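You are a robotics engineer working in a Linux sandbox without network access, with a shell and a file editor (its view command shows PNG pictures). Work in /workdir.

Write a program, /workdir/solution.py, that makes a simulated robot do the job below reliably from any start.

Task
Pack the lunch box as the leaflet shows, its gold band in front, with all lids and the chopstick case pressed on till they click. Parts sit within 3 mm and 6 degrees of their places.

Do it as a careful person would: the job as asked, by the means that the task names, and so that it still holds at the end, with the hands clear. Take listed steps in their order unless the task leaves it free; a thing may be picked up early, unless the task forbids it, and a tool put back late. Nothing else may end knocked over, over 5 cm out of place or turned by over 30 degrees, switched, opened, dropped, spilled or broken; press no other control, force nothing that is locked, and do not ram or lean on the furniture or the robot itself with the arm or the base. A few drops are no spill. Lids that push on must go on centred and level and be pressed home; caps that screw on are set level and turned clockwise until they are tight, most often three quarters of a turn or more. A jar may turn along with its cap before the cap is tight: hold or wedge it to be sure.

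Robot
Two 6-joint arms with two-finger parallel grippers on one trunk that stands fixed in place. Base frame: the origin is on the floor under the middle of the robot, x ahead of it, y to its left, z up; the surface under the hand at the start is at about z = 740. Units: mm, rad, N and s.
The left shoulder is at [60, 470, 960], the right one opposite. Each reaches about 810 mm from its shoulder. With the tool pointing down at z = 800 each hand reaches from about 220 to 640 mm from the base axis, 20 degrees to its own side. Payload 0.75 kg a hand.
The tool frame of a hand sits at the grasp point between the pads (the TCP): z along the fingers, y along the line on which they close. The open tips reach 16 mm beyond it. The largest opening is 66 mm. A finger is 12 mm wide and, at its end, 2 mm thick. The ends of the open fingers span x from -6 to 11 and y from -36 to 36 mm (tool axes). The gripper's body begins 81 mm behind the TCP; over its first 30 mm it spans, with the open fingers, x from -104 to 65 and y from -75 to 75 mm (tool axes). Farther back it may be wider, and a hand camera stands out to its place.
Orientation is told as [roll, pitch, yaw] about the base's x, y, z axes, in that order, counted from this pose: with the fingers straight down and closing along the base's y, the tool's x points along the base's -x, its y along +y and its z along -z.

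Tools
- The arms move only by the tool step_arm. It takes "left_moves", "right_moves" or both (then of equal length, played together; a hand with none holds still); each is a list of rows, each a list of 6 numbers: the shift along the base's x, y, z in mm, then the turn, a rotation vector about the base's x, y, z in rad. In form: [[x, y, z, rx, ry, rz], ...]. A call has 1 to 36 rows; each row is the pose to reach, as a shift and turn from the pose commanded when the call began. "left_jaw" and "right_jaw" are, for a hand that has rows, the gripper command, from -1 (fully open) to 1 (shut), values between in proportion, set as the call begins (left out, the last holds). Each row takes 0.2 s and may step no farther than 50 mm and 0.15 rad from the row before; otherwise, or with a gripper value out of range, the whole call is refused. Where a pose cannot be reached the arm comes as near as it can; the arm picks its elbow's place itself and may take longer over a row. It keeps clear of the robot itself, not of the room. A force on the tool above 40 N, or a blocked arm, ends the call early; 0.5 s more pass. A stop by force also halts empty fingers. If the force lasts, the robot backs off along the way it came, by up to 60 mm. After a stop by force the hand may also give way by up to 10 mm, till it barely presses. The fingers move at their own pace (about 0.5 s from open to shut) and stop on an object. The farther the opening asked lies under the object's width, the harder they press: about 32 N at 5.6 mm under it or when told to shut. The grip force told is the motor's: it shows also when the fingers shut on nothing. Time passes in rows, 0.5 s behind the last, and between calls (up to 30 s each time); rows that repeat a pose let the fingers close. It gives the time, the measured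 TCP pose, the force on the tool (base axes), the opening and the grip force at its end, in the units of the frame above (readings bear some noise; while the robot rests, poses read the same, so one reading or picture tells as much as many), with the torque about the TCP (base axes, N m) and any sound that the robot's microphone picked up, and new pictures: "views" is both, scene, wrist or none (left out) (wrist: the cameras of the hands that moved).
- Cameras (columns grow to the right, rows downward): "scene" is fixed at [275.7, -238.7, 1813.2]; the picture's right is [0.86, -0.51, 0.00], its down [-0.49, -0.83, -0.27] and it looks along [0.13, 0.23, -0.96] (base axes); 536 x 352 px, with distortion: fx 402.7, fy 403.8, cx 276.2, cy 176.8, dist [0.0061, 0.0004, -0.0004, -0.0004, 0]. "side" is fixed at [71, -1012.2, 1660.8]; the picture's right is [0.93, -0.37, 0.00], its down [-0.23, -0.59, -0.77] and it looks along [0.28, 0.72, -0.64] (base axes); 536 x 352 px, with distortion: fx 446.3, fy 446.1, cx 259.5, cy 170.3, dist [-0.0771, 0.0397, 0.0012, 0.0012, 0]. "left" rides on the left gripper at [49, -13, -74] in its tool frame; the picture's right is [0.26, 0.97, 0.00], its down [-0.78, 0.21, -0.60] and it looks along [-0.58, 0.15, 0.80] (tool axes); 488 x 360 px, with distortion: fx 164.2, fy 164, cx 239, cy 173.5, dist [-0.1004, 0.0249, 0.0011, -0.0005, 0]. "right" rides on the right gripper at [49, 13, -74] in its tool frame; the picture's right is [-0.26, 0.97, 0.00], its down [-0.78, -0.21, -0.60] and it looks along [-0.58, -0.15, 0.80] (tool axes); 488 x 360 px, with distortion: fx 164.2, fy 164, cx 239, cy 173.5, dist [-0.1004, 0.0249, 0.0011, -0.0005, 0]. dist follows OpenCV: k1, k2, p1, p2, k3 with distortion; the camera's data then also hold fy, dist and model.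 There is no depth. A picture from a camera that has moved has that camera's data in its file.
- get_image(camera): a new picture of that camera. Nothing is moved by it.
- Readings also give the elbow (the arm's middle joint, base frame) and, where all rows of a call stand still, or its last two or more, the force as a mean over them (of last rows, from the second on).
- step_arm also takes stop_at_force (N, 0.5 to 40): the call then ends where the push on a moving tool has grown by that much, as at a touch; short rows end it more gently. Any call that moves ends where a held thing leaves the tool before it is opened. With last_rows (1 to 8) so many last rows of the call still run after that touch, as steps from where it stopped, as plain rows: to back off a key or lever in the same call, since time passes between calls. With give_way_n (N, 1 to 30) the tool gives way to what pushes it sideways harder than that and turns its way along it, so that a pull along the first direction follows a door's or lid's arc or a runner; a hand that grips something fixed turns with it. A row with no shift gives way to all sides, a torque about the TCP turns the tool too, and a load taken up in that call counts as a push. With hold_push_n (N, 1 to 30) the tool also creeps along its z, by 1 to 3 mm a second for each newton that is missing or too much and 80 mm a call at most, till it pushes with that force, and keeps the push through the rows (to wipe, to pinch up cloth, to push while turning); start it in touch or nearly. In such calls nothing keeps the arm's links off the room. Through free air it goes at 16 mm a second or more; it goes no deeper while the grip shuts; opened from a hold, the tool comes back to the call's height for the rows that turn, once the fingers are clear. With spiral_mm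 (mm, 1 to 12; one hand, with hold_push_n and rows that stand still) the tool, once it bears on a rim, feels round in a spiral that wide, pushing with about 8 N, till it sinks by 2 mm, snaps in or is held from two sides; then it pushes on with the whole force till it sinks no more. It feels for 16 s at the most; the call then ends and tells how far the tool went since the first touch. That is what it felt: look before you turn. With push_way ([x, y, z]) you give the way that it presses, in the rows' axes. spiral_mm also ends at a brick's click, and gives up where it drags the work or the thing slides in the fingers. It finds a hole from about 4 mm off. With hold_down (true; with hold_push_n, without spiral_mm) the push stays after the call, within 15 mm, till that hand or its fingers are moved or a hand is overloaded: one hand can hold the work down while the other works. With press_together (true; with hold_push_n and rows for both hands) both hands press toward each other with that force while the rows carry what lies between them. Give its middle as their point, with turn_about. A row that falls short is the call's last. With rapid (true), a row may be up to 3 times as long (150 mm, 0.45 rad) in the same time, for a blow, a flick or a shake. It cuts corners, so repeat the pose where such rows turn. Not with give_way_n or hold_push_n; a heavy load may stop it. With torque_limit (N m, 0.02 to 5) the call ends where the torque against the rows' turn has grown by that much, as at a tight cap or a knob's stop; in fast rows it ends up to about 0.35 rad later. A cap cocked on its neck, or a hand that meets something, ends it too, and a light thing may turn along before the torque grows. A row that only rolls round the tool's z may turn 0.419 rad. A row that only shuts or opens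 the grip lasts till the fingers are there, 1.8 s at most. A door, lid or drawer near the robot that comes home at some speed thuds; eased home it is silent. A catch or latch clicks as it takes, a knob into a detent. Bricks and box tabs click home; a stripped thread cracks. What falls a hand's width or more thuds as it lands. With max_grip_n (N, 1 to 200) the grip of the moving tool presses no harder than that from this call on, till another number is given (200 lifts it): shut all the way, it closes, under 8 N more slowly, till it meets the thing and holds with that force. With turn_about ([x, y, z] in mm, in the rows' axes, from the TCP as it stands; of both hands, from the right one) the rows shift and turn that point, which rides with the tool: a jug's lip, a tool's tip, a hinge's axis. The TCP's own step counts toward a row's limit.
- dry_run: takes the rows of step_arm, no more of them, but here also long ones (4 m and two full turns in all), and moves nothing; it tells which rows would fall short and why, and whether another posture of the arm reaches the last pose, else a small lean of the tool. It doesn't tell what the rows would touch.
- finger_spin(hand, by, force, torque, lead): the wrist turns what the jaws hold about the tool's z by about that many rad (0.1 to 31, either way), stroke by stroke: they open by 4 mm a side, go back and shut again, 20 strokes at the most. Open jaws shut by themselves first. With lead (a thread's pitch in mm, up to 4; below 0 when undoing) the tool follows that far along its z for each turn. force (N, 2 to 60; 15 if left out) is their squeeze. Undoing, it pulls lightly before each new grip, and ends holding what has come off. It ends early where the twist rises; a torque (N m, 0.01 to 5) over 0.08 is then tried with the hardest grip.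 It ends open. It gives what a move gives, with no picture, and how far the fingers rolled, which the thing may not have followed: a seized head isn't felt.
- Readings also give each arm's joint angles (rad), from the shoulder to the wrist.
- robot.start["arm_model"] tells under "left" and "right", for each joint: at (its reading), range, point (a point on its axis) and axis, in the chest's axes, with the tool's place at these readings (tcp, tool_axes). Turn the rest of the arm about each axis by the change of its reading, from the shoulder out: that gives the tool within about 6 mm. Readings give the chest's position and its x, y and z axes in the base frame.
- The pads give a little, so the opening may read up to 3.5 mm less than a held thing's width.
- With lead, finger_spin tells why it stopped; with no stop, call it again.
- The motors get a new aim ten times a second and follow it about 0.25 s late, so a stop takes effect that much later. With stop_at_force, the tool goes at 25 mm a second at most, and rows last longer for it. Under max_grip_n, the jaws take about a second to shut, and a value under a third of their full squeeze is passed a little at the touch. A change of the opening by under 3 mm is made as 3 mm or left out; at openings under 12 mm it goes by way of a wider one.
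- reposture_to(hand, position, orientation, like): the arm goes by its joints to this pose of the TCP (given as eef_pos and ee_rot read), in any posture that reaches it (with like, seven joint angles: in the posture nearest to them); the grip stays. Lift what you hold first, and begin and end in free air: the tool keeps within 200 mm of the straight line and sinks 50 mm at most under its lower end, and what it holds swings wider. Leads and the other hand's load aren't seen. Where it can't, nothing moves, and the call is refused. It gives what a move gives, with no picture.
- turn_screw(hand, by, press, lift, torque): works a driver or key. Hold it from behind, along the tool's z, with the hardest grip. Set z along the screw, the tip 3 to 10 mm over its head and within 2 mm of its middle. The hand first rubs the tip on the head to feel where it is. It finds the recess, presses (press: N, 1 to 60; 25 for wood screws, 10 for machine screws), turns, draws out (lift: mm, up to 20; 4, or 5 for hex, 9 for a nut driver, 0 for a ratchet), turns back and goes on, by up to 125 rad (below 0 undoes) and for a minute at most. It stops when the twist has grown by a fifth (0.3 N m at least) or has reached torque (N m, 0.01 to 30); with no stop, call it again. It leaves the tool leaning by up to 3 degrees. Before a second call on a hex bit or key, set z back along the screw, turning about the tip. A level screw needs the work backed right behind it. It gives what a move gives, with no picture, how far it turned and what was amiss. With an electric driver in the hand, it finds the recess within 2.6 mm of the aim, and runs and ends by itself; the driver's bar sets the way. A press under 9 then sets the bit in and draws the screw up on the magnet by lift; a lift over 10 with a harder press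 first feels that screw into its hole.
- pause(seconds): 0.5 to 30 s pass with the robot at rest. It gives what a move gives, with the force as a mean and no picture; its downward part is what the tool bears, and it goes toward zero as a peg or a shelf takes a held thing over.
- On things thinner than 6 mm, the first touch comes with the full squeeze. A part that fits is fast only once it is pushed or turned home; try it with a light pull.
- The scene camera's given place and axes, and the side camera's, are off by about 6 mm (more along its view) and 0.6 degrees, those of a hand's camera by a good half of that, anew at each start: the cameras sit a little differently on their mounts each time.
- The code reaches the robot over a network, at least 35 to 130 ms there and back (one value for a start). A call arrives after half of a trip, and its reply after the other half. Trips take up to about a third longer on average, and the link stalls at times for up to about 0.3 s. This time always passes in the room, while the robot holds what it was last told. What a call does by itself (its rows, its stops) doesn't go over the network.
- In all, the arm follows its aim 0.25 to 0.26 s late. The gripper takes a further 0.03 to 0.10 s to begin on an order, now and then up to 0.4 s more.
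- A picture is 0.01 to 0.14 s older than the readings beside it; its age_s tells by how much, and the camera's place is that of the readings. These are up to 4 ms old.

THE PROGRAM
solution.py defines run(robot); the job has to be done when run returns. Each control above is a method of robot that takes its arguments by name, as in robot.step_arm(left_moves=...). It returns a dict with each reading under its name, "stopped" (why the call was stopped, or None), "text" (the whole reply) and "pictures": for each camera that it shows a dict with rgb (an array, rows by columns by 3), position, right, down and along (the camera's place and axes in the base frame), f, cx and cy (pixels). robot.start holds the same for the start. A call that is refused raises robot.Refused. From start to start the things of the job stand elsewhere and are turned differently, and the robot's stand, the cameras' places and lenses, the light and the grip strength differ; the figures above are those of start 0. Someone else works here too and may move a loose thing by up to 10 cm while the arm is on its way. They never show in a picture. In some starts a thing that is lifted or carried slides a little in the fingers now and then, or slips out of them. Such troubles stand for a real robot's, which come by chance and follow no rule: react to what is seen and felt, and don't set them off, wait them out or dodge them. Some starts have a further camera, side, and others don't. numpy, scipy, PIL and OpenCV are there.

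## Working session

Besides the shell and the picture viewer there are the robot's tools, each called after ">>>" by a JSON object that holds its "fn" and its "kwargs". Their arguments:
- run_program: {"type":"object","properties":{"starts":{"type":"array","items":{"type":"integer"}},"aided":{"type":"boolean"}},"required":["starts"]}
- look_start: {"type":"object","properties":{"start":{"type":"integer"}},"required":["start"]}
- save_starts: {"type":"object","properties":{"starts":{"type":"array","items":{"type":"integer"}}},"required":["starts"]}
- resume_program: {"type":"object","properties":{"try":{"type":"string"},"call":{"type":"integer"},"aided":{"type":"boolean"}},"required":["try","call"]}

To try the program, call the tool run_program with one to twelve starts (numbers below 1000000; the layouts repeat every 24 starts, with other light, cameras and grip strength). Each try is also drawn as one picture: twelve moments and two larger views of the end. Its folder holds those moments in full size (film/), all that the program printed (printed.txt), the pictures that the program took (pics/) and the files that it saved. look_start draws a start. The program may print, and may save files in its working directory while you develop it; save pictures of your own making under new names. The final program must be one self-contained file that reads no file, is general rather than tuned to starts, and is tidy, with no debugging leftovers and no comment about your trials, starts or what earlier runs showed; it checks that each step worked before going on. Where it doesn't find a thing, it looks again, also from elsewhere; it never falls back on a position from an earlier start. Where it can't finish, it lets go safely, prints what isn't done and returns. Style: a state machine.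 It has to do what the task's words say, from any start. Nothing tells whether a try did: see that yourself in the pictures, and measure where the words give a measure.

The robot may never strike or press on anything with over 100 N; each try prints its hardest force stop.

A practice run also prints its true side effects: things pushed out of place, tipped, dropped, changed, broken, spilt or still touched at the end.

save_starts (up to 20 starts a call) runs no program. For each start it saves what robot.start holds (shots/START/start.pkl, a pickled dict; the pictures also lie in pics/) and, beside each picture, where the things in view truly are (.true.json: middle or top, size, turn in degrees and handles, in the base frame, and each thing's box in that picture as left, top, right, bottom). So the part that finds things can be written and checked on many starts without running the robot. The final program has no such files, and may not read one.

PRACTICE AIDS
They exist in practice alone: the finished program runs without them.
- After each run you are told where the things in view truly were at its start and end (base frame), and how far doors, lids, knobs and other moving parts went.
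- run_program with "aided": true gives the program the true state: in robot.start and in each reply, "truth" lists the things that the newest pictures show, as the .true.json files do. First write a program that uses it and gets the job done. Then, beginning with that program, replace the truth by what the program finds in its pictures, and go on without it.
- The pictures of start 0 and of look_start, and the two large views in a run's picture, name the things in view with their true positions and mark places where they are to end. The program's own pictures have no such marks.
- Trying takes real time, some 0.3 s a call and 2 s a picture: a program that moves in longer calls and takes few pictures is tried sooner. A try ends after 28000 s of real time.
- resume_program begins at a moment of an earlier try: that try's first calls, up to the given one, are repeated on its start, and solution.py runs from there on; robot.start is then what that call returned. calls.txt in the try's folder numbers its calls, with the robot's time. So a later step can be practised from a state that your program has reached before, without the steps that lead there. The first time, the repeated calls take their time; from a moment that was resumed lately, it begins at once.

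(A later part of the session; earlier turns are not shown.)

>>> {"fn": "run_program", "kwargs": {"starts": [27,32,35,38,57,82], "aided": true}}

```text
start 27: the program ran to its end; ended at 1715 s after 1057 calls; force stops 0; side effects: none; picture: runs/034_start27/film.png
truly, at the start (base frame, mm): lunch box middle [487.0, 63.0, 767.0], turned -86.0 degrees; long divider middle [559.0, 327.0, 767.0], turned -87.0 degrees; short divider middle [511.0, 324.0, 767.0], turned -87.0 degrees; small croquette middle [285.0, 426.0, 757.0], turned -86.0 degrees; small croquette middle [365.0, 432.0, 757.0], turned -86.0 degrees; chicken bite middle [291.0, 357.0, 760.0], turned -86.0 degrees; chicken bite middle [371.0, 363.0, 760.0], turned -86.0 degrees; rice roll slice middle [296.0, 290.0, 755.0], turned -86.0 degrees; rice roll slice middle [376.0, 296.0, 755.0], turned -86.0 degrees; kimchi cup middle [227.0, 99.0, 754.0], turned -82.0 degrees; kimchi cup middle [337.0, 78.0, 754.0], turned -17.0 degrees; cup lid middle [310.0, -2.0, 745.0], turned 139.0 degrees; cup lid middle [288.0, -74.0, 745.0], turned -90.0 degrees; lunch box lid middle [505.0, -210.0, 757.0], turned -96.0 degrees; chopstick case middle [278.0, -210.0, 749.0], turned -105.0 degrees; steel food tray middle [331.0, 361.0, 745.0], turned -86.0 degrees
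truly, at the end (base frame, mm): lunch box middle [296.0, 27.0, 767.0], turned -91.0 degrees; long divider middle [297.0, 27.0, 767.0], turned -91.0 degrees; short divider middle [297.0, 27.0, 767.0], turned -1.0 degrees; small croquette middle [339.0, 56.0, 757.0], turned -92.0 degrees; small croquette middle [340.0, 106.0, 757.0], turned -92.0 degrees; chicken bite middle [337.0, -3.0, 760.0], turned -92.0 degrees; chicken bite middle [338.0, -55.0, 760.0], turned -92.0 degrees; rice roll slice middle [255.0, 58.0, 755.0], turned -91.0 degrees; rice roll slice middle [256.0, 110.0, 755.0], turned -91.0 degrees; kimchi cup middle [253.0, -2.0, 758.0], turned 37.0 degrees; kimchi cup middle [253.0, -54.0, 758.0], turned 8.0 degrees; cup lid middle [253.0, -2.0, 771.0], turned 153.0 degrees; cup lid middle [253.0, -54.0, 772.0], turned -15.0 degrees; lunch box lid middle [296.0, 27.0, 804.0], turned -91.0 degrees; chopstick case middle [296.0, 27.0, 824.0], turned -91.0 degrees; steel food tray middle [331.0, 361.0, 745.0], turned -86.0 degrees
truly, parts that move: pizza box left lid wing turns from 90 (shut) to 0 (open) degrees: 0 at the start, 0 to 0 on the way, 0 at the end; pizza box lid flap turns from 90 (shut) to 0 (open) degrees: 0 at the start, 0 to 0 on the way, 0 at the end

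start 32: the program ran to its end; ended at 1715 s after 1078 calls; force stops 0; side effects: none; picture: runs/034_start32/film.png
truly, at the start (base frame, mm): lunch box middle [548.0, -34.0, 767.0], turned -91.0 degrees; long divider middle [611.0, 241.0, 767.0], turned -100.0 degrees; short divider middle [563.0, 249.0, 767.0], turned -100.0 degrees; small croquette middle [309.0, 320.0, 757.0], turned -91.0 degrees; small croquette middle [389.0, 318.0, 757.0], turned -91.0 degrees; chicken bite middle [309.0, 250.0, 760.0], turned -91.0 degrees; chicken bite middle [389.0, 249.0, 760.0], turned -91.0 degrees; rice roll slice middle [308.0, 183.0, 755.0], turned -91.0 degrees; rice roll slice middle [388.0, 182.0, 755.0], turned -91.0 degrees; kimchi cup middle [382.0, -11.0, 754.0], turned -131.0 degrees; kimchi cup middle [382.0, 69.0, 754.0], turned 6.0 degrees; cup lid middle [299.0, -92.0, 745.0], turned -75.0 degrees; cup lid middle [374.0, -140.0, 745.0], turned -111.0 degrees; lunch box lid middle [538.0, -304.0, 757.0], turned -82.0 degrees; chopstick case middle [344.0, -352.0, 749.0], turned -115.0 degrees; steel food tray middle [349.0, 251.0, 745.0], turned -91.0 degrees
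truly, at the end (base frame, mm): lunch box middle [327.0, 14.0, 767.0], turned -90.0 degrees; long divider middle [327.0, 14.0, 767.0], turned -90.0 degrees; short divider middle [327.0, 14.0, 767.0], turned 0.0 degrees; small croquette middle [367.0, 96.0, 757.0], turned -89.0 degrees; small croquette middle [368.0, 44.0, 757.0], turned -89.0 degrees; chicken bite middle [370.0, -17.0, 760.0], turned -89.0 degrees; chicken bite middle [370.0, -68.0, 760.0], turned -88.0 degrees; rice roll slice middle [284.0, 96.0, 755.0], turned -90.0 degrees; rice roll slice middle [284.0, 45.0, 755.0], turned -91.0 degrees; kimchi cup middle [284.0, -17.0, 758.0], turned -102.0 degrees; kimchi cup middle [285.0, -67.0, 758.0], turned 37.0 degrees; cup lid middle [285.0, -67.0, 772.0], turned 30.0 degrees; cup lid middle [284.0, -17.0, 771.0], turned -36.0 degrees; lunch box lid middle [327.0, 14.0, 804.0], turned -90.0 degrees; chopstick case middle [327.0, 14.0, 824.0], turned -90.0 degrees; steel food tray middle [349.0, 251.0, 745.0], turned -91.0 degrees
truly, parts that move: pizza box left lid wing turns from 90 (shut) to 0 (open) degrees: 0 at the start, 0 to 0 on the way, 0 at the end; pizza box lid flap turns from 90 (shut) to 0 (open) degrees: 0 at the start, 0 to 0 on the way, 0 at the end

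start 35: the program ran to its end; ended at 1886 s after 1161 calls; force stops 0; side effects: none; picture: runs/034_start35/film.png
truly, at the start (base frame, mm): lunch box middle [548.0, -22.0, 767.0], turned -79.0 degrees; long divider middle [636.0, 250.0, 767.0], turned -83.0 degrees; short divider middle [589.0, 243.0, 767.0], turned -83.0 degrees; small croquette middle [397.0, 314.0, 757.0], turned -95.0 degrees; small croquette middle [477.0, 307.0, 757.0], turned -95.0 degrees; chicken bite middle [392.0, 246.0, 760.0], turned -95.0 degrees; chicken bite middle [471.0, 238.0, 760.0], turned -95.0 degrees; rice roll slice middle [385.0, 179.0, 755.0], turned -95.0 degrees; rice roll slice middle [465.0, 171.0, 755.0], turned -95.0 degrees; kimchi cup middle [357.0, -24.0, 754.0], turned 68.0 degrees; kimchi cup middle [362.0, 69.0, 754.0], turned 110.0 degrees; cup lid middle [343.0, -113.0, 745.0], turned -81.0 degrees; cup lid middle [357.0, -189.0, 745.0], turned -69.0 degrees; lunch box lid middle [581.0, -300.0, 757.0], turned -102.0 degrees; chopstick case middle [391.0, -340.0, 749.0], turned -111.0 degrees; steel food tray middle [431.0, 243.0, 745.0], turned -95.0 degrees
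truly, at the end (base frame, mm): lunch box middle [377.0, -1.0, 767.0], turned -90.0 degrees; long divider middle [378.0, 0.0, 767.0], turned -90.0 degrees; short divider middle [378.0, 0.0, 767.0], turned 0.0 degrees; small croquette middle [419.0, 29.0, 757.0], turned -90.0 degrees; small croquette middle [419.0, 81.0, 757.0], turned -90.0 degrees; chicken bite middle [420.0, -82.0, 760.0], turned -90.0 degrees; chicken bite middle [420.0, -31.0, 760.0], turned -91.0 degrees; rice roll slice middle [335.0, 82.0, 755.0], turned -90.0 degrees; rice roll slice middle [336.0, 29.0, 755.0], turned -91.0 degrees; kimchi cup middle [335.0, -30.0, 758.0], turned 97.0 degrees; kimchi cup middle [335.0, -82.0, 758.0], turned 137.0 degrees; cup lid middle [335.0, -30.0, 771.0], turned -8.0 degrees; cup lid middle [335.0, -82.0, 772.0], turned -10.0 degrees; lunch box lid middle [377.0, -1.0, 804.0], turned -90.0 degrees; chopstick case middle [377.0, -1.0, 824.0], turned -89.0 degrees; steel food tray middle [431.0, 243.0, 745.0], turned -95.0 degrees
truly, parts that move: pizza box left lid wing turns from 90 (shut) to 0 (open) degrees: 0 at the start, 0 to 0 on the way, 0 at the end; pizza box lid flap turns from 90 (shut) to 0 (open) degrees: 0 at the start, 0 to 0 on the way, 0 at the end

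start 38: the program ran to its end; ended at 130 s after 72 calls; force stops 0; side effects: none; picture: runs/034_start38/film.png
truly, at the start (base frame, mm): lunch box middle [436.0, 22.0, 767.0], turned -86.0 degrees; long divider middle [538.0, 286.0, 767.0], turned -86.0 degrees; short divider middle [490.0, 283.0, 767.0], turned -86.0 degrees; small croquette middle [316.0, 353.0, 757.0], turned -98.0 degrees; small croquette middle [395.0, 341.0, 757.0], turned -98.0 degrees; chicken bite middle [307.0, 284.0, 760.0], turned -98.0 degrees; chicken bite middle [386.0, 272.0, 760.0], turned -98.0 degrees; rice roll slice middle [297.0, 218.0, 755.0], turned -98.0 degrees; rice roll slice middle [376.0, 206.0, 755.0], turned -98.0 degrees; kimchi cup middle [288.0, 125.0, 754.0], turned 90.0 degrees; kimchi cup middle [224.0, 97.0, 754.0], turned -167.0 degrees; cup lid middle [274.0, 20.0, 745.0], turned -71.0 degrees; cup lid middle [287.0, -108.0, 745.0], turned 94.0 degrees; lunch box lid middle [545.0, -258.0, 757.0], turned -94.0 degrees; chopstick case middle [412.0, -278.0, 749.0], turned -94.0 degrees; steel food tray middle [346.0, 279.0, 745.0], turned -98.0 degrees
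truly, at the end (base frame, mm): lunch box middle [436.0, 22.0, 767.0], turned -86.0 degrees; long divider middle [538.0, 286.0, 767.0], turned -86.0 degrees; short divider middle [490.0, 283.0, 767.0], turned -86.0 degrees; small croquette middle [316.0, 353.0, 757.0], turned -98.0 degrees; small croquette middle [395.0, 341.0, 757.0], turned -98.0 degrees; chicken bite middle [307.0, 284.0, 760.0], turned -98.0 degrees; chicken bite middle [386.0, 272.0, 760.0], turned -98.0 degrees; rice roll slice middle [297.0, 218.0, 755.0], turned -98.0 degrees; rice roll slice middle [376.0, 206.0, 755.0], turned -98.0 degrees; kimchi cup middle [288.0, 125.0, 754.0], turned 90.0 degrees; kimchi cup middle [224.0, 97.0, 754.0], turned -167.0 degrees; cup lid middle [274.0, 20.0, 745.0], turned -71.0 degrees; cup lid middle [287.0, -108.0, 745.0], turned 94.0 degrees; lunch box lid middle [545.0, -258.0, 757.0], turned -94.0 degrees; chopstick case middle [412.0, -278.0, 749.0], turned -94.0 degrees; pizza box left lid wing middle [312.0, -527.0, 741.0], turned to 0.0 degrees (shut 90.0, open 0.0)
truly, parts that move: pizza box left lid wing turns from 90 (shut) to 0 (open) degrees: 0 at the start, 0 to 0 on the way, 0 at the end
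Giving up: the fingers are not seen by their camera.
Not done: the long divider is not packed.
Not done: the short divider is not packed.
Not done: the croquette is not packed.
Not done: the croquette is not packed.
Not done: the chicken bite is not packed.
Not done: the chicken bite is not packed.
Not done: the rice roll is not packed.
Not done: the rice roll is not packed.
Not done: the kimchi cup is not packed.
Not done: the kimchi cup is not packed.
Not done: the cup lid is not packed.
Not done: the cup lid is not packed.
Not done: the box lid is not packed.
Not done: the chopstick case is not packed.

start 57: the program ran to its end; ended at 1649 s after 1008 calls; force stops 0; side effects: none; picture: runs/034_start57/film.png
truly, at the start (base frame, mm): lunch box middle [448.0, 20.0, 767.0], turned -90.0 degrees; long divider middle [515.0, 282.0, 767.0], turned -82.0 degrees; short divider middle [468.0, 276.0, 767.0], turned -82.0 degrees; small croquette middle [269.0, 342.0, 757.0], turned -83.0 degrees; small croquette middle [349.0, 352.0, 757.0], turned -83.0 degrees; chicken bite middle [279.0, 274.0, 760.0], turned -83.0 degrees; chicken bite middle [358.0, 284.0, 760.0], turned -83.0 degrees; rice roll slice middle [287.0, 207.0, 755.0], turned -83.0 degrees; rice roll slice middle [367.0, 217.0, 755.0], turned -83.0 degrees; kimchi cup middle [592.0, 98.0, 754.0], turned 165.0 degrees; kimchi cup middle [233.0, -200.0, 754.0], turned 63.0 degrees; cup lid middle [282.0, -30.0, 745.0], turned 63.0 degrees; cup lid middle [298.0, -124.0, 745.0], turned 149.0 degrees; lunch box lid middle [487.0, -251.0, 757.0], turned -88.0 degrees; chopstick case middle [317.0, -275.0, 749.0], turned -77.0 degrees; steel food tray middle [318.0, 280.0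, 745.0], turned -83.0 degrees
truly, at the end (base frame, mm): lunch box middle [296.0, 32.0, 767.0], turned -90.0 degrees; long divider middle [297.0, 32.0, 767.0], turned -90.0 degrees; short divider middle [297.0, 32.0, 767.0], turned -1.0 degrees; small croquette middle [338.0, 62.0, 757.0], turned -90.0 degrees; small croquette middle [339.0, 112.0, 757.0], turned -90.0 degrees; chicken bite middle [339.0, 2.0, 760.0], turned -92.0 degrees; chicken bite middle [339.0, -50.0, 760.0], turned -92.0 degrees; rice roll slice middle [254.0, 113.0, 755.0], turned -91.0 degrees; rice roll slice middle [255.0, 63.0, 755.0], turned -91.0 degrees; kimchi cup middle [254.0, 3.0, 758.0], turned 104.0 degrees; kimchi cup middle [253.0, -49.0, 758.0], turned 153.0 degrees; cup lid middle [253.0, -49.0, 771.0], turned 63.0 degrees; cup lid middle [254.0, 3.0, 771.0], turned -167.0 degrees; lunch box lid middle [296.0, 32.0, 804.0], turned -90.0 degrees; chopstick case middle [296.0, 32.0, 824.0], turned -90.0 degrees; steel food tray middle [318.0, 280.0, 745.0], turned -83.0 degrees
truly, parts that move: pizza box left lid wing turns from 90 (shut) to 0 (open) degrees: 0 at the start, 0 to 0 on the way, 0 at the end; pizza box lid flap turns from 90 (shut) to 0 (open) degrees: 0 at the start, 0 to 0 on the way, 0 at the end

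start 82: the program ran to its end; ended at 1689 s after 1031 calls; force stops 0; side effects: none; picture: runs/034_start82/film.png
truly, at the start (base frame, mm): lunch box middle [423.0, -122.0, 767.0], turned -90.0 degrees; long divider middle [552.0, 129.0, 767.0], turned -102.0 degrees; short divider middle [505.0, 139.0, 767.0], turned -102.0 degrees; small croquette middle [309.0, 222.0, 757.0], turned -86.0 degrees; small croquette middle [389.0, 228.0, 757.0], turned -86.0 degrees; chicken bite middle [315.0, 153.0, 760.0], turned -86.0 degrees; chicken bite middle [395.0, 159.0, 760.0], turned -86.0 degrees; rice roll slice middle [320.0, 86.0, 755.0], turned -86.0 degrees; rice roll slice middle [400.0, 92.0, 755.0], turned -86.0 degrees; kimchi cup middle [267.0, -6.0, 754.0], turned -3.0 degrees; kimchi cup middle [249.0, -112.0, 754.0], turned -117.0 degrees; cup lid middle [255.0, -197.0, 745.0], turned -112.0 degrees; cup lid middle [279.0, -276.0, 745.0], turned -109.0 degrees; lunch box lid middle [481.0, -387.0, 757.0], turned -97.0 degrees; chopstick case middle [298.0, -422.0, 749.0], turned -58.0 degrees; steel food tray middle [355.0, 157.0, 745.0], turned -86.0 degrees
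truly, at the end (base frame, mm): lunch box middle [294.0, -79.0, 767.0], turned -90.0 degrees; long divider middle [294.0, -79.0, 767.0], turned -90.0 degrees; short divider middle [294.0, -79.0, 767.0], turned 0.0 degrees; small croquette middle [336.0, -49.0, 757.0], turned -91.0 degrees; small croquette middle [336.0, 2.0, 757.0], turned -90.0 degrees; chicken bite middle [334.0, -161.0, 760.0], turned -91.0 degrees; chicken bite middle [336.0, -109.0, 760.0], turned -89.0 degrees; rice roll slice middle [253.0, 4.0, 755.0], turned -91.0 degrees; rice roll slice middle [252.0, -49.0, 755.0], turned -91.0 degrees; kimchi cup middle [251.0, -108.0, 758.0], turned 51.0 degrees; kimchi cup middle [250.0, -160.0, 758.0], turned -28.0 degrees; cup lid middle [251.0, -108.0, 772.0], turned -8.0 degrees; cup lid middle [250.0, -160.0, 771.0], turned -19.0 degrees; lunch box lid middle [294.0, -79.0, 804.0], turned -91.0 degrees; chopstick case middle [294.0, -79.0, 824.0], turned 89.0 degrees; pizza box lid flap middle [408.0, -580.0, 741.0], turned to 0.0 degrees (shut 90.0, open 0.0)
truly, parts that move: pizza box lid flap turns from 90 (shut) to 0 (open) degrees: 0 at the start, 0 to 0 on the way, 0 at the end
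```

```bash
cd /workdir/tmp && python sm.py $(cd ../runs; ls -d 034_*) | grep -v "STATE shift"
```

```text
== 034_start27
[123 244s] STATE search_goal kimchi cup
[820 1372s] PLACED cup lid [-2.4  0.2  0. ] 0.0 True is 2.4 mm and 0 degrees off its place
chick 1.2/-1 | chick 1.4/-1 | chops 0.0/0 | croqu 0.8/-1 | croqu 1.8/-1 | cup 0.7z27 | cup 0.8z26 | kimch 0.7z4 | kimch 0.8z4 | long 1.0/0 | lunch 0.0/0 | rice 0.7/0 | rice 1.1/0 | short 1.0/0
== 034_start32
[910 1470s] PLACED cup lid [-0.5  1.5  0. ] 0.4 True is 1.6 mm and 0 degrees off its place
chick 0.9/1 | chick 0.9/2 | chops 0.0/0 | croqu 1.3/1 | croqu 2.3/1 | cup 0.6z27 | cup 0.9z26 | kimch 0.6z4 | kimch 0.9z4 | long 0.0/0 | lunch 0.0/0 | rice 0.9/-1 | rice 0.9/0 | short 0.0/0
== 034_start35
[495 882s] PLACED chicken bite [ 3.8 -3.1  0. ] 6.3 False is 4.9 mm and 6 degrees off its place
[572 1010s] PLACED chicken bite [ 5.5 -0.9  0. ] 4.2 False is 5.6 mm and 4 degrees off its place
[603 1056s] PLACED chicken bite [ 1.9 -0.8  0. ] 0.8 False is 2.1 mm and 1 degrees off its place
[878 1477s] PLACED cup lid [ 0.6 -1.9  0. ] 0.4 True is 2.0 mm and 0 degrees off its place
chick 0.9/-1 | chick 0.9/0 | chops 0.0/1 | croqu 0.6/0 | croqu 0.6/0 | cup 0.6z27 | cup 1.5z26 | kimch 0.6z4 | kimch 1.5z4 | long 1.4/0 | lunch 0.0/0 | rice 1.3/-1 | rice 1.5/0 | short 1.4/0
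== 034_start38
[70 126s] FAILED the fingers are not seen by their camera
chick 293.1/-12 | chick 337.4/-12 | chops 301.0/-8 | croqu 247.2/-12 | croqu 292.2/-12 | cup 121.5z0 | cup 126.0z0 | kimch 173.9z0 | kimch 203.3z0 | long 283.0/0 | lunch 300.5/-8 | rice 106.3/-12 | rice 148.8/-12 | short 266.5/0
== 034_start57
[598 1010s] PLACED rice roll [ 0.7 -1.5  0. ] 0.0 False is 1.7 mm and 0 degrees off its place
[851 1412s] PLACED cup lid [-2.3  0.2  0. ] 0.2 True is 2.3 mm and 0 degrees off its place
chick 0.9/-2 | chick 0.9/-2 | chops 0.0/0 | croqu 0.6/0 | croqu 1.7/0 | cup 0.9z26 | cup 1.5z26 | kimch 0.9z4 | kimch 1.5z4 | long 1.0/0 | lunch 0.0/0 | rice 0.6/-1 | rice 1.3/-1 | short 1.0/-1
== 034_start82
[587 1014s] PLACED chicken bite [-0.4 -1.9  0. ] 0.5 False is 2.0 mm and 0 degrees off its place
chick 0.6/1 | chick 2.3/-1 | chops 0.0/-1 | croqu 0.6/-1 | croqu 0.6/0 | cup 1.7z27 | cup 1.8z26 | juice 690.1/0 | kimch 1.7z4 | kimch 1.8z4 | long 0.0/0 | lunch 0.0/-1 | rice 0.6/-1 | rice 2.0/-1 | short 0.0/0
```

```bash
cd /workdir; ls; ls src tmp | head -80; wc -l src/*; cat solution.py; cp -r src tmp/src_034
```

```text
__pycache__
core.py
dev.py
final.py
harness.py
kin.py
pics
runs
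shots
solution.py
src
start0
tmp
src:
a_base.py
b_arm.py
build.sh
c_view.py
d_box.py
e_parts.py
f_scene.py
final.sh
g_plan.py
h_job.py

tmp:
a.png
b.png
b1.py
b2.py
b3.py
b4.py
c.png
c1.py
c8.npy
cal
case.pkl
chick.py
core_old.py
cs.pkl
cs1.py
cs2.py
cv.pkl
cv1.py
cv2_.py
cv3.py
cv4.py
d.png
d2.py
dev_solution.py
dims.py
dn.py
dn2.py
dn3.py
e1.pkl
e1.py
e2.pkl
e2.py
e22.py
e22b.py
e23.py
e24.py
e25.py
e26.py
e27.py
e3.py
e30.py
e31.py
e32.py
e33.py
e34.py
e3b.py
e3c.py
e4.py
e5.py
e6.py
e7.py
e_008_start33_left.png
e_008_start33_right.png
e_008_start9_left.png
e_008_start9_right.png
ed.py
f5.py
fing.py
fitleaf.py
geo.py
hd.py
hd2.py
ins.pkl
ins.py
ins2.py
ins3.py
j1.py
   107 src/a_base.py
   239 src/b_arm.py
     2 src/build.sh
   284 src/c_view.py
   184 src/d_box.py
   233 src/e_parts.py
   182 src/f_scene.py
     7 src/final.sh
   213 src/g_plan.py
   741 src/h_job.py
  2192 total
import sys; sys.path.insert(0,'/workdir')
import core, harness
run=harness.wrap(core.run)
```

```bash
cd /workdir; cat src/c_view.py
```

```text
# ---------------------------------------------------------------- pictures

# A finger's outline as the camera sees it, and corners of its hull; y counts from the pad.
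FINGER_OUTLINE = np.array([[-24.1, 5.85, -45.0], [-2.2, -0.1, 16.0], [7.9, 0.1, 16.0], [15.2, 17.55, -22.0]])
FINGER_HULLS = (np.vstack([FINGER_OUTLINE, [[-27, 6, -58], [-27, 26, -58], [0, 7, -75]]]),
                np.array([[15, 3, -22], [15, 17.5, -22], [24, 23, -40], [32, 27, -54], [32, 6, -54], [24, 27, -72],
                          [-14, 6, -75], [-27, 26, -58]]))


def camera_pose(picture):
    axes = np.array([picture["right"], picture["down"], picture["along"]], float).T
    return np.array(picture["position"], float), Rotation.from_matrix(axes).as_matrix()


def sample(image, pixels):
    return map_coordinates(image, [pixels[..., 1], pixels[..., 0]], order=1, mode="nearest")


class View:
    """A hand camera's picture with the arm's readings, so that it follows each new calibration."""

    def __init__(self, picture, arm):
        self.arm, self.q, self.width = arm, arm.q, arm.width
        self.rgb = np.asarray(picture["rgb"], np.float32)
        self.focal = np.array([picture["f"], picture.get("fy", picture["f"])])
        self.centre = np.array([picture["cx"], picture["cy"]]) - 0.5
        self.distortion = np.array(picture.get("dist", np.zeros(5)), float)
        self.features = {}
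        self.update()

    def update(self):
        self.tool = self.arm.pose_at(self.q)
        self.camera = compose(self.tool, self.arm.mount)
        self.hidden = np.zeros(self.rgb.shape[:2], np.float32)
        for side, hull in itertools.product((1, -1), FINGER_HULLS):
            self.hide(apply(self.tool, (hull + [0, self.width / 2, 0]) * [1, side, 1]), self.hidden)
        self.hidden[-40:] = 1

    def hide(self, corners, mask, margin=3):
        """Mark in a mask the part of the picture that a convex body with these corners covers."""
        local = (corners - self.camera[0]) @ self.camera[1]
        hull = cv2.convexHull((local[:, :2] / np.maximum(local[:, 2:], 2.0)).astype(np.float32))[:, 0]
        rim = (hull[:, None] + np.linspace(0, 1, 40)[:, None] * (np.roll(hull, -1, 0) - hull)[:, None]).reshape(-1, 2)
        polygon = self.pixels(np.c_[rim, np.ones(len(rim))]).round().astype(np.int32)
        cv2.fillPoly(mask, [polygon], 1.0)
        cv2.polylines(mask, [polygon], True, 1.0, 2 * margin)

    def project(self, points):
        return self.pixels((points - self.camera[0]) @ self.camera[1])

    def pixels(self, local):
        depth = np.maximum(local[..., 2], np.hypot(local[..., 0], local[..., 1]) / 2.6 + 1e-6)
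        x, y = local[..., 0] / depth, local[..., 1] / depth
        k1, k2, p1, p2, k3 = self.distortion
        r2 = x * x + y * y
        gain = 1 + r2 * (k1 + r2 * (k2 + r2 * k3))
        return np.stack([x * gain + 2 * p1 * x * y + p2 * (r2 + 2 * x * x),
                         y * gain + p1 * (r2 + 2 * y * y) + 2 * p2 * x * y], -1) * self.focal + self.centre

    def shows(self, pixels, hidden=None):
        height, width = self.hidden.shape
        inside = (pixels > 1).all(-1) & (pixels[..., 0] < width - 2) & (pixels[..., 1] < height - 2)
        return inside & (sample(self.hidden if hidden is None else hidden, pixels) == 0)

    def darkness(self):
        return -cv2.GaussianBlur(self.rgb.mean(2), (0, 0), 0.6) / 120

    def colours(self):
        """Red, green and blue, with the table at about one in each."""
        if "colours" not in self.features:
            rgb = cv2.GaussianBlur(self.rgb, (0, 0), 0.6) / self.arm.tint
            pale = (np.ptp(rgb, axis=2) < 0.15 * rgb.mean(2)) & (self.hidden == 0)
            level = np.clip(np.percentile(np.r_[rgb[pale].mean(1), 150.0], 80), 130.0, 220.0)
            self.features["colours"] = np.moveaxis(rgb / level, 2, 0).astype(np.float32)
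        return self.features["colours"]

    def hues(self):
        """Logarithms of red over green and of blue over green."""
        red, green, blue = self.colours() + 0.025
        return np.log(red / green), np.log(blue / green)


def polyline(corners, outward, spacing=5.0, trim=2.0):
    """Points along straight edges, with their directions and a way out of the body for each."""
    rows = []
    for (a, b), out in zip(corners, outward):
        a, b = np.array(a, float), np.array(b, float)
        size = length(b - a)
        for t in np.linspace(trim, size - trim, max(2, int(size / spacing))):
            rows.append([a + (b - a) * t / size, (b - a) / size, out])
    return np.array(rows, float).reshape(-1, 3, 3)


def block_outline(low, high, eye, feet=True, spacing=5.0):
    """The silhouette of a block between two corners, seen from eye; without feet, its top edges alone."""
    low, high = np.array(low, float), np.array(high, float)
    edges, outward = [], []
    for axis, (s, t) in itertools.product(range(3), itertools.product((-1, 1), repeat=2)):
        u, v = (axis + 1) % 3, (axis + 2) % 3
        out = np.zeros(3)
        out[u], out[v] = s, t
        a, b = np.where(out > 0, high, low), np.where(out < 0, low, high)
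        if (s * (eye[u] - a[u]) > 0) != (t * (eye[v] - a[v]) > 0) and (feet or out[2] > 0):
            edges.append((a, b))
            outward.append(out)
    return polyline(edges, outward, spacing)


def hull_outline(corners, eye, spacing=2.5):
    """The silhouette of a convex body with these corners, seen from eye."""
    middle = corners.mean(0)
    along = (middle - eye) / length(middle - eye)
    right = np.cross(along, np.eye(3)[abs(along).argmin()])
    rays = corners - eye
    flat = rays @ np.array([right, np.cross(along, right)]).T / (rays @ along)[:, None]
    starts = corners[cv2.convexHull(flat.astype(np.float32), returnPoints=False)[:, 0]]
    edges = np.roll(starts, -1, 0) - starts
    sizes = np.linalg.norm(np.cross(edges, along), axis=1)
    ends = np.cumsum(sizes)
    ticks = np.arange(spacing / 2, ends[-1], spacing)
    which = np.searchsorted(ends, ticks)
    points = starts[which] + edges[which] * (1 - (ends[which] - ticks) / sizes[which])[:, None]
    return np.stack([points, edges[which] / sizes[which, None], (points - middle) / 10], 1)


def lathe(*profile):
    """Corners of a body of revolution, from (radius, height) pairs."""
    angles = np.linspace(0, 2 * np.pi, 60, endpoint=False)
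    return np.array([[radius * np.cos(a), radius * np.sin(a), height] for radius, height in profile for a in angles])


def block(size, foot=0.0):
    """Corners of a block that stands on its frame's origin, or on a foot of this height."""
    return np.array(list(itertools.product((-size[0] / 2, size[0] / 2), (-size[1] / 2, size[1] / 2), (foot, size[2]))))


def rounded(corners, radius):
    """Corners of a body's top that reaches this far beyond these points."""
    dome = lathe(*((radius * np.cos(angle), radius * np.sin(angle)) for angle in np.linspace(0, np.pi / 2, 5)))[::5]
    return (corners[:, None] + dome).reshape(-1, 3)


@dataclass
class Fit:
    pose: tuple
    information: np.ndarray     # about a step of the pose
    support: float              # share of the outline in view that lies on an edge
    count: int                  # points that do


@dataclass
class Sight:
    """Edges of a body to be looked for in a view."""
    view: View
    image: np.ndarray           # falls across them on the way out of the body
    outline: callable           # the eye's place -> their points, in the body's axes
    hidden: np.ndarray = None   # where not to look, if not just behind the fingers
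    ridge: bool = False         # the image peaks on them instead

    def find(self, pose, reach, least):
        """For each point of the outline, the nearby place where the image shows such an edge most clearly."""
        view, outline = self.view, self.outline(apply(inverse(pose), self.view.camera[0]))
        points = apply(pose, outline[:, 0])
        pixels = view.project(points)
        along = view.project(points + 0.5 * outline[:, 1] @ pose[1].T) - pixels
        normals = along[:, ::-1] * [1, -1] / (np.linalg.norm(along, axis=1, keepdims=True) + 1e-9)
        out = view.project(points + 0.5 * outline[:, 2] @ pose[1].T) - pixels
        normals *= np.sign((out * normals).sum(1))[:, None]
        steps = np.arange(-reach - 1, reach + 1.01, 0.5)
        probes = pixels[:, None] + steps[:, None] * normals[:, None]
        profile, shown = sample(self.image, probes), view.shows(probes, self.hidden)
        fall = (profile[:, 1:-1] if self.ridge else profile[:, :-2] - profile[:, 2:]) * (shown[:, :-2] & shown[:, 2:])
        best = np.clip((fall * (1 - 0.4 * abs(steps[1:-1]) / reach)).argmax(1), 1, fall.shape[1] - 2)
        before, peak, after = (fall[np.arange(len(best)), best + k] for k in (-1, 0, 1))
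        shift = steps[1:-1][best] + np.clip(0.25 * (before - after) / np.minimum(before - 2 * peak + after, -1e-6), -.5, .5)
        found = (peak > least) & (before > 0) & (after > 0)
        targets = pixels + shift[:, None] * normals
        return view, outline[found, 0], normals[found], targets[found], int(shown[:, len(steps) // 2].sum())


def fit_outline(sights, pose, spread, reaches=(8, 4, 2.5), least=0.08, roughness=0.4, pivot=(0, 0, 0)):
    """Move a body's pose till its outline lies on the edges in these sights.

    spread is how far the given pose may be off at the pivot, along and about its own axes.  reaches are the
    widths searched, in pixels; roughness is how far true edges stray.
    """
    axes = np.kron(np.eye(2), pose[1])
    axes[3:, :3] = np.cross(pose[1], pivot)
    guess, prior = pose, axes / np.square(spread) @ axes.T
    information, errors, shown = np.zeros((6, 6)), np.zeros(0), 0
    for reach in reaches:
        edges = [sight.find(pose, reach, least) for sight in sights]
        shown = sum(edge[4] for edge in edges)

        def misses(trial):
            return np.concatenate([((view.project(apply(trial, points)) - targets) * normals).sum(1)
                                   for view, points, normals, targets, _ in edges])
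        errors = misses(pose)
        slope = np.array([(misses(nudged(pose, 1e-4 * e)) - errors) / 1e-4 for e in np.eye(6)]).T
        for width in np.geomspace(reach, max(roughness, reach / 6), 6):
            weights = 1 / (1 + (errors / (2 * width)) ** 2) ** 2 / (2 * max(roughness, width / 3)) ** 2
            information = slope.T @ (slope * weights[:, None])
            pull = slope.T @ (weights * errors) + prior @ difference(pose, guess)
            pose = nudged(pose, -np.linalg.solve(information + prior, pull))
            errors = misses(pose)
    count = int((abs(errors) < 2 * roughness).sum())
    return Fit(pose, information, count / max(shown, 1), count)


def finger_outline(width):
    edges, outward = [], []
    for side in (1, -1):
        corners = (FINGER_OUTLINE + [0, width / 2, 0]) * [1, side, 1]
        edges += zip(corners[:-1], corners[1:])
        outward += [[-1, -side, 0], [0, -side, 1], [1, side, 1]]
    return polyline(edges, outward, spacing=2.5)


def fit_mount(views):
    """How the camera sits on the hand, from the open fingers against the brightest of many backgrounds."""
    view = views[0]
    image = np.percentile([v.darkness() for v in views], 15, axis=0).astype(np.float32)
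    sight = Sight(view, image, lambda eye: finger_outline(view.width), hidden=np.zeros_like(image))
    fit = fit_outline([sight], view.tool, [4] * 3 + [0.003] * 3, (20, 12, 6, 3, 2), least=0.04, roughness=0.25)
    if fit.support < 0.5:
        raise Failed("the fingers are not seen by their camera")
    return compose(inverse(fit.pose), view.camera)


def grid_points(low, high, cell, height):
    """Points of a level grid: rows along x, columns along y."""
    x, y = np.meshgrid(np.arange(low[0], high[0], cell), np.arange(low[1], high[1], cell), indexing="ij")
    return np.stack([x, y, np.full_like(x, height, float)], -1)


def mosaic(views, feature, points, steepest=0.95):
    """A feature's mean at these points over the views that show them from steeply enough above, and where any does."""
    total, weights = np.zeros(points.shape[:2], np.float32), np.zeros(points.shape[:2], np.float32)
    for view in views:
        pixels = view.project(points).astype(np.float32)
        rays = points - view.camera[0]
        distance = np.linalg.norm(rays, axis=-1)
        weight = (view.shows(pixels) & (-rays[..., 2] > np.cos(steepest) * distance)) * (-rays[..., 2] / distance) ** 4
        total += weight * cv2.remap(feature(view), pixels[..., 0], pixels[..., 1], cv2.INTER_LINEAR)
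        weights += weight
    return total / (weights + 1e-9), weights > 0


def search(views, feature, size, height, low, high, round_shape=False, known=(), hollow=False):
    """Level places where a rectangle or disc of this size is high in a feature and its surround low.

    Of a hollow one only the rim counts.  known lists (middle, radius) of discs to leave out.
    Gives (contrast, pose) pairs, the best first.
    """
    gap, cell, steepest = (26.0, 5.0, 1.1) if hollow else (5.0, 3.0, 0.95)
    points = grid_points(low, high, cell, height)
    values, shown = mosaic(views, feature, points, steepest)
    for middle, radius in known:
        shown &= np.linalg.norm((points - middle)[..., :2], axis=-1) > radius
    values, shown = values * shown, shown.astype(np.float32)
    border = 8.0 + 0.06 * min(size)
    half = int((np.hypot(*size) / 2 + gap + border) / cell) + 1
    offsets = np.stack(np.meshgrid(*[np.arange(-half, half + 1) * cell] * 2, indexing="ij"), -1)
    turns = [0.0] if round_shape else np.arange(0, np.pi, np.pi / (45 if hollow or size[0] > 3 * size[1] else 18))
    scores = []
    for yaw in turns:
        local = abs(offsets @ rot_z(yaw)[:2, :2])
        beyond = np.linalg.norm(local, axis=-1) - size[0] / 2 if round_shape else (local - np.array(size) / 2).max(-1)
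        body = abs(beyond + 2) < 6 if hollow else beyond <= -min(gap, min(size) / 8)
        means, enough = [], True
        for zone, least in ((body, 0.55), ((beyond > gap) & (beyond < gap + border), 0.45)):
            kernel = (zone / zone.sum()).astype(np.float32)
            share = cv2.filter2D(shown, -1, kernel, borderType=cv2.BORDER_CONSTANT)
            means.append(cv2.filter2D(values, -1, kernel, borderType=cv2.BORDER_CONSTANT) / (share + 0.05))
            enough = enough & (share > least)
        scores.append(np.where(enough, means[0] - means[1], -1.0))
    best, which = np.max(scores, 0), np.argmax(scores, 0)
    found = []
    while best.max() > 0.1 and len(found) < 8:
        spot = np.unravel_index(best.argmax(), best.shape)
        pose = points[spot], rot_z(turns[which[spot]])
        found.append((float(best[spot]), pose))
        best[(abs((points - pose[0]) @ pose[1])[..., :2] < np.array(size) / 2 + 22).all(-1)] = -1
    return found
```

```bash
cd /workdir; cat src/d_box.py; ls runs/034_start38; cat runs/034_start38/dbg.txt | head -40; cat runs/034_start38/printed.txt
```

```text
# ---------------------------------------------------------------- the box, and calibration against it

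BOX = np.array([228.0, 173.0, 54.0])                # its frame: on the table, x to the right, the band at -y
FILLET = 1.5                                        # radius of its edges
BLEED = 0.0023                                      # angle by which bright things spill over dark ones
WALL = 4.0                                          # thickness of its walls and floor
WORK_LOW, WORK_HIGH = np.array([130.0, -640.0]), np.array([820.0, 520.0])
GAZE = np.array([-0.15, 0.0, 1.0])                  # tool axes: toward the middle of what the fingers leave free


def box_outline(eye):
    """The rounded rim where it borders on what lies behind, but for the stretch over the gold band."""
    outline = block_outline(BOX * [-0.5, -0.5, 0], BOX * [0.5, 0.5, 1], eye, feet=False)
    if abs(eye[1]) > BOX[1] / 2 - 15:
        outline = outline[(outline[:, 2, 1] * eye[1] <= 0) | (abs(outline[:, 0, 0]) > 68)]
    points, along, out = np.moveaxis(outline, 1, 0)
    normals = np.cross(along, points - eye)
    normals /= np.linalg.norm(normals, axis=1, keepdims=True) * np.sign((normals * out).sum(1, keepdims=True))
    outline[:, 0] += FILLET * (normals - out) - BLEED * np.linalg.norm(points - eye, axis=1, keepdims=True) * normals
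    return outline


def blackness(view):
    grey = -view.darkness()
    return np.clip((np.percentile(grey[view.hidden == 0], 80) * 0.62 - grey) / 0.25, 0, 1).astype(np.float32)


def search_box(view, low=WORK_LOW + [100, 150], high=WORK_HIGH):
    """Where the view roughly shows the box, by its black walls: the floor may shine."""
    walls = cv2.dilate(blackness(view), np.ones((5, 5)))
    found = search([view], lambda view: walls, BOX[:2], TABLE + BOX[2] / 2, low, high, hollow=True)
    if found and found[0][0] > 0.45:
        return flat_pose(*found[0][1][0][:2], TABLE, yaw_of(found[0][1]))
    return None


def fit_box(view, pose, spread, reaches=(8, 4, 2.5)):
    """Fit the rim wherever something bright lies beside it."""
    black = blackness(view)
    if reaches[0] > 8:
        pose = fit_outline([Sight(view, cv2.GaussianBlur(black, (0, 0), 1), box_outline)], pose, spread, reaches[:-2],
                           roughness=1.0).pose
        reaches = reaches[-2:]
    hidden = np.maximum(view.hidden, cv2.erode(black, np.ones((7, 7))) > 0)
    return fit_outline([Sight(view, view.darkness(), box_outline, hidden)], pose, spread, reaches, roughness=0.3)


def aimed(arm, eye, target, yaw):
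    """The tool pose that puts the camera at eye and has it gaze at target, the camera's side toward yaw."""
    tool = hand_turn(yaw)
    gaze, wanted = tool @ GAZE / length(GAZE), (target - eye) / length(target - eye)
    axis = np.cross(gaze, wanted)
    tool = turn(axis / (length(axis) + 1e-9) * np.arccos(np.clip(gaze @ wanted, -1, 1))) @ tool
    return eye - tool @ arm.mount[0], tool


def view_pose(arm, target, height, back=0.0, aside=0.0, roll=0.0):
    """A pose for looking at target from this height over the table, shifted till it is in reach."""
    toward = np.r_[arm.shoulder[:2] - target[:2], 0.0]
    toward /= length(toward)
    shifts = itertools.product(np.arange(-150.0, 500.0, 10.0), (0.0, 20.0, -20.0, 40.0, -40.0, 80.0, -80.0))
    for along, across in sorted(shifts, key=lambda shift: np.hypot(shift[0], 2 * shift[1])):
        eye = np.r_[target[:2], TABLE + height] + (back + along) * toward + (aside + across) * np.cross(UP, toward)
        pose = aimed(arm, eye, target, np.arctan2(toward[1], toward[0]) + roll)
        if arm.margin(pose) > 10:
            return pose
    return rest_pose(arm)


def calibrate(arms, mounts, sightings, box):
    """Fit the arms' joint offsets, their cameras' mounts and the box's place to (view, fit) pairs of the box."""
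    terms = []
    for view, fit in sightings:
        slack = view.arm.jacobian(view.q, apply(inverse(view.tool), fit.pose[0])) * [1, 1, 1, 2.5, 1.5, 2.5] * 1e-3
        weight = fit.information @ np.linalg.inv(np.eye(6) + slack @ slack.T @ fit.information)
        values, vectors = np.linalg.eigh((weight + weight.T) / 2)
        terms.append((view.arm, view.q, compose(inverse(view.camera), fit.pose),
                      (vectors * np.sqrt(np.maximum(values, 0))).T))
    spread = np.array([5, 5, 4, 0.003, 0.003, 0.012,                # the shoulder's pose
                       0, 0.008, 0.01, 0.06, 0.06, 0.06,            # the joints' offsets
                       0.4, 0.3, 0.5, 0.003, 0.003, 0.002])         # the camera's mount, about the fingertips

    def install(x):
        for arm, mount, part in zip(arms, mounts, x[:-3].reshape(len(arms), -1) * spread):
            arm.base = nudged((arm.shoulder, np.eye(3)), part[:6])
            arm.offset = part[6:12]
            arm.mount = compose(nudged((TIP, np.eye(3)), part[12:]), (mount[0] - TIP, mount[1]))
        return nudged(box, np.array([x[-3], x[-2], 0, 0, 0, x[-1] / 100]))

    def misses(x):
        place = install(x)
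        errors = [root @ difference(compose(compose(arm.pose_at(q), arm.mount), seen), place)
                  for arm, q, seen, root in terms]
        return np.concatenate([e / (1 + e @ e / 12) ** 0.35 for e in errors] + [x[:-3]])

    return install(least_squares(misses, np.zeros(len(arms) * len(spread) + 3), x_scale="jac", max_nfev=25).x)


def rest_pose(arm):
    return np.array([270.0, 400.0 * arm.sign, 1010.0]), hand_turn(np.pi)


def travel(arm, pose, height=900.0, pace=40.0):
    """Go to a pose with the tool at least at this height on the way, round what is out of reach."""
    here = arm.pose
    start, end = (raised(p, max(height - p[0][2], 0.0)) for p in (here, pose))
    stops = [start, end]
    if min(arm.margin(arm.pose_at(q)) for q in arm.line(start, end, pace)) < 0:
        hub = np.array([330.0, 250.0 * arm.sign, max(height, 900.0)])
        stops[1:1] = [(hub, start[1]), (hub, end[1])]
    arm.move(*stops, pose, pace=pace)


def find_box(arms):
    """Where the box roughly is, by the cameras of hands that are not yet calibrated."""
    for y, x in itertools.product((0.0, -150.0, 150.0), (520.0, 400.0)):
        for arm in arms:
            travel(arm, view_pose(arm, np.array([x, y, TABLE]), 420.0, back=220.0))
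            box = search_box(arm.look())
            travel(arm, rest_pose(arm))
            if box is not None:
                return box
    raise Failed("the lunch box is not found")


def aligned(pose, like):
    """The box's pose, turned end for end if that makes it agree with another."""
    return compose(pose, flat_pose(0, 0, 0, np.pi)) if pose[1][:, 0] @ like[1][:, 0] < 0 else pose


def tint_of(views):
    """The camera's colour cast, from the bright and pale things that it shows."""
    rgb = np.concatenate([view.rgb[view.hidden == 0][::7] for view in views])
    grey = rgb.mean(1)
    chosen = (grey > 110) & (rgb.max(1) < 245) & (np.ptp(rgb, axis=1) < 0.3 * grey) & (rgb[:, 1] < rgb[:, ::2].mean(1) * 1.07)
    return np.median(rgb[chosen] / grey[chosen, None], 0)


def calibrate_arms(arms):
    """Look at the box from all round with each hand, and calibrate.  Gives the box's pose and the views."""
    box = find_box(arms)
    sightings = []
    for arm in arms:
        views = []
        for height, back, aside, roll in ((390, 60, 0, 0.0), (330, 40, 70, 0.9), (300, 0, 0, 1.7), (370, 0, -50, 2.5),
                                          (330, 230, -60, 0.7), (400, 280, 60, -0.6), (270, 80, -40, -0.2),
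                                          (340, 40, -80, -1.0), (290, 0, 20, -1.7), (380, 60, 50, -2.5)):
            travel(arm, view_pose(arm, box[0] + 40 * UP, height, back, aside, roll))
            views.append(arm.look())
        travel(arm, rest_pose(arm))
        arm.tint = tint_of(views)
        sightings += views
    return solve_calibration(arms, sightings, box), sightings


def solve_calibration(arms, views, box):
    """Calibrate from these views of the box, leaving out those whose rim does not fit."""
    fingers = [fit_mount([view for view in views if view.arm is arm]) for arm in arms]
    for stage in range(3):
        if stage == 0:
            for arm, mount in zip(arms, fingers):
                arm.mount = mount
        sightings = []
        for view in views:
            view.update()
            if stage == 0:
                guess = search_box(view, box[0][:2] - 260, box[0][:2] + 260)
                if guess is None:
                    continue
                fit = fit_box(view, aligned(guess, box), [15, 15, 8, 0.06, 0.06, 0.1], (16, 10, 6, 4, 2.5))
            else:
                fit = fit_box(view, box, [5, 5, 4, 0.02, 0.02, 0.02])
            if fit.support > 0.75 and fit.count > 40:
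                sightings.append((view, fit))
        if any(sum(view.arm is arm for view, _ in sightings) < 4 for arm in arms):
            raise Failed("the arms cannot be calibrated on the box")
        box = calibrate(arms, fingers, sightings, box)
    for view in views:
        view.update()
    for arm in arms:
        arm.level(box[0], 0.0)
    return box


calls.txt
dbg.txt
extra.pkl
film
film.png
log.pkl
pics
printed.txt
solution.py
[0 0s] STATE survey 
[70 126s] FAILED the fingers are not seen by their camera
[70 126s] STATE finish 
Giving up: the fingers are not seen by their camera.
Not done: the long divider is not packed.
Not done: the short divider is not packed.
Not done: the croquette is not packed.
Not done: the croquette is not packed.
Not done: the chicken bite is not packed.
Not done: the chicken bite is not packed.
Not done: the rice roll is not packed.
Not done: the rice roll is not packed.
Not done: the kimchi cup is not packed.
Not done: the kimchi cup is not packed.
Not done: the cup lid is not packed.
Not done: the cup lid is not packed.
Not done: the box lid is not packed.
Not done: the chopstick case is not packed.
```

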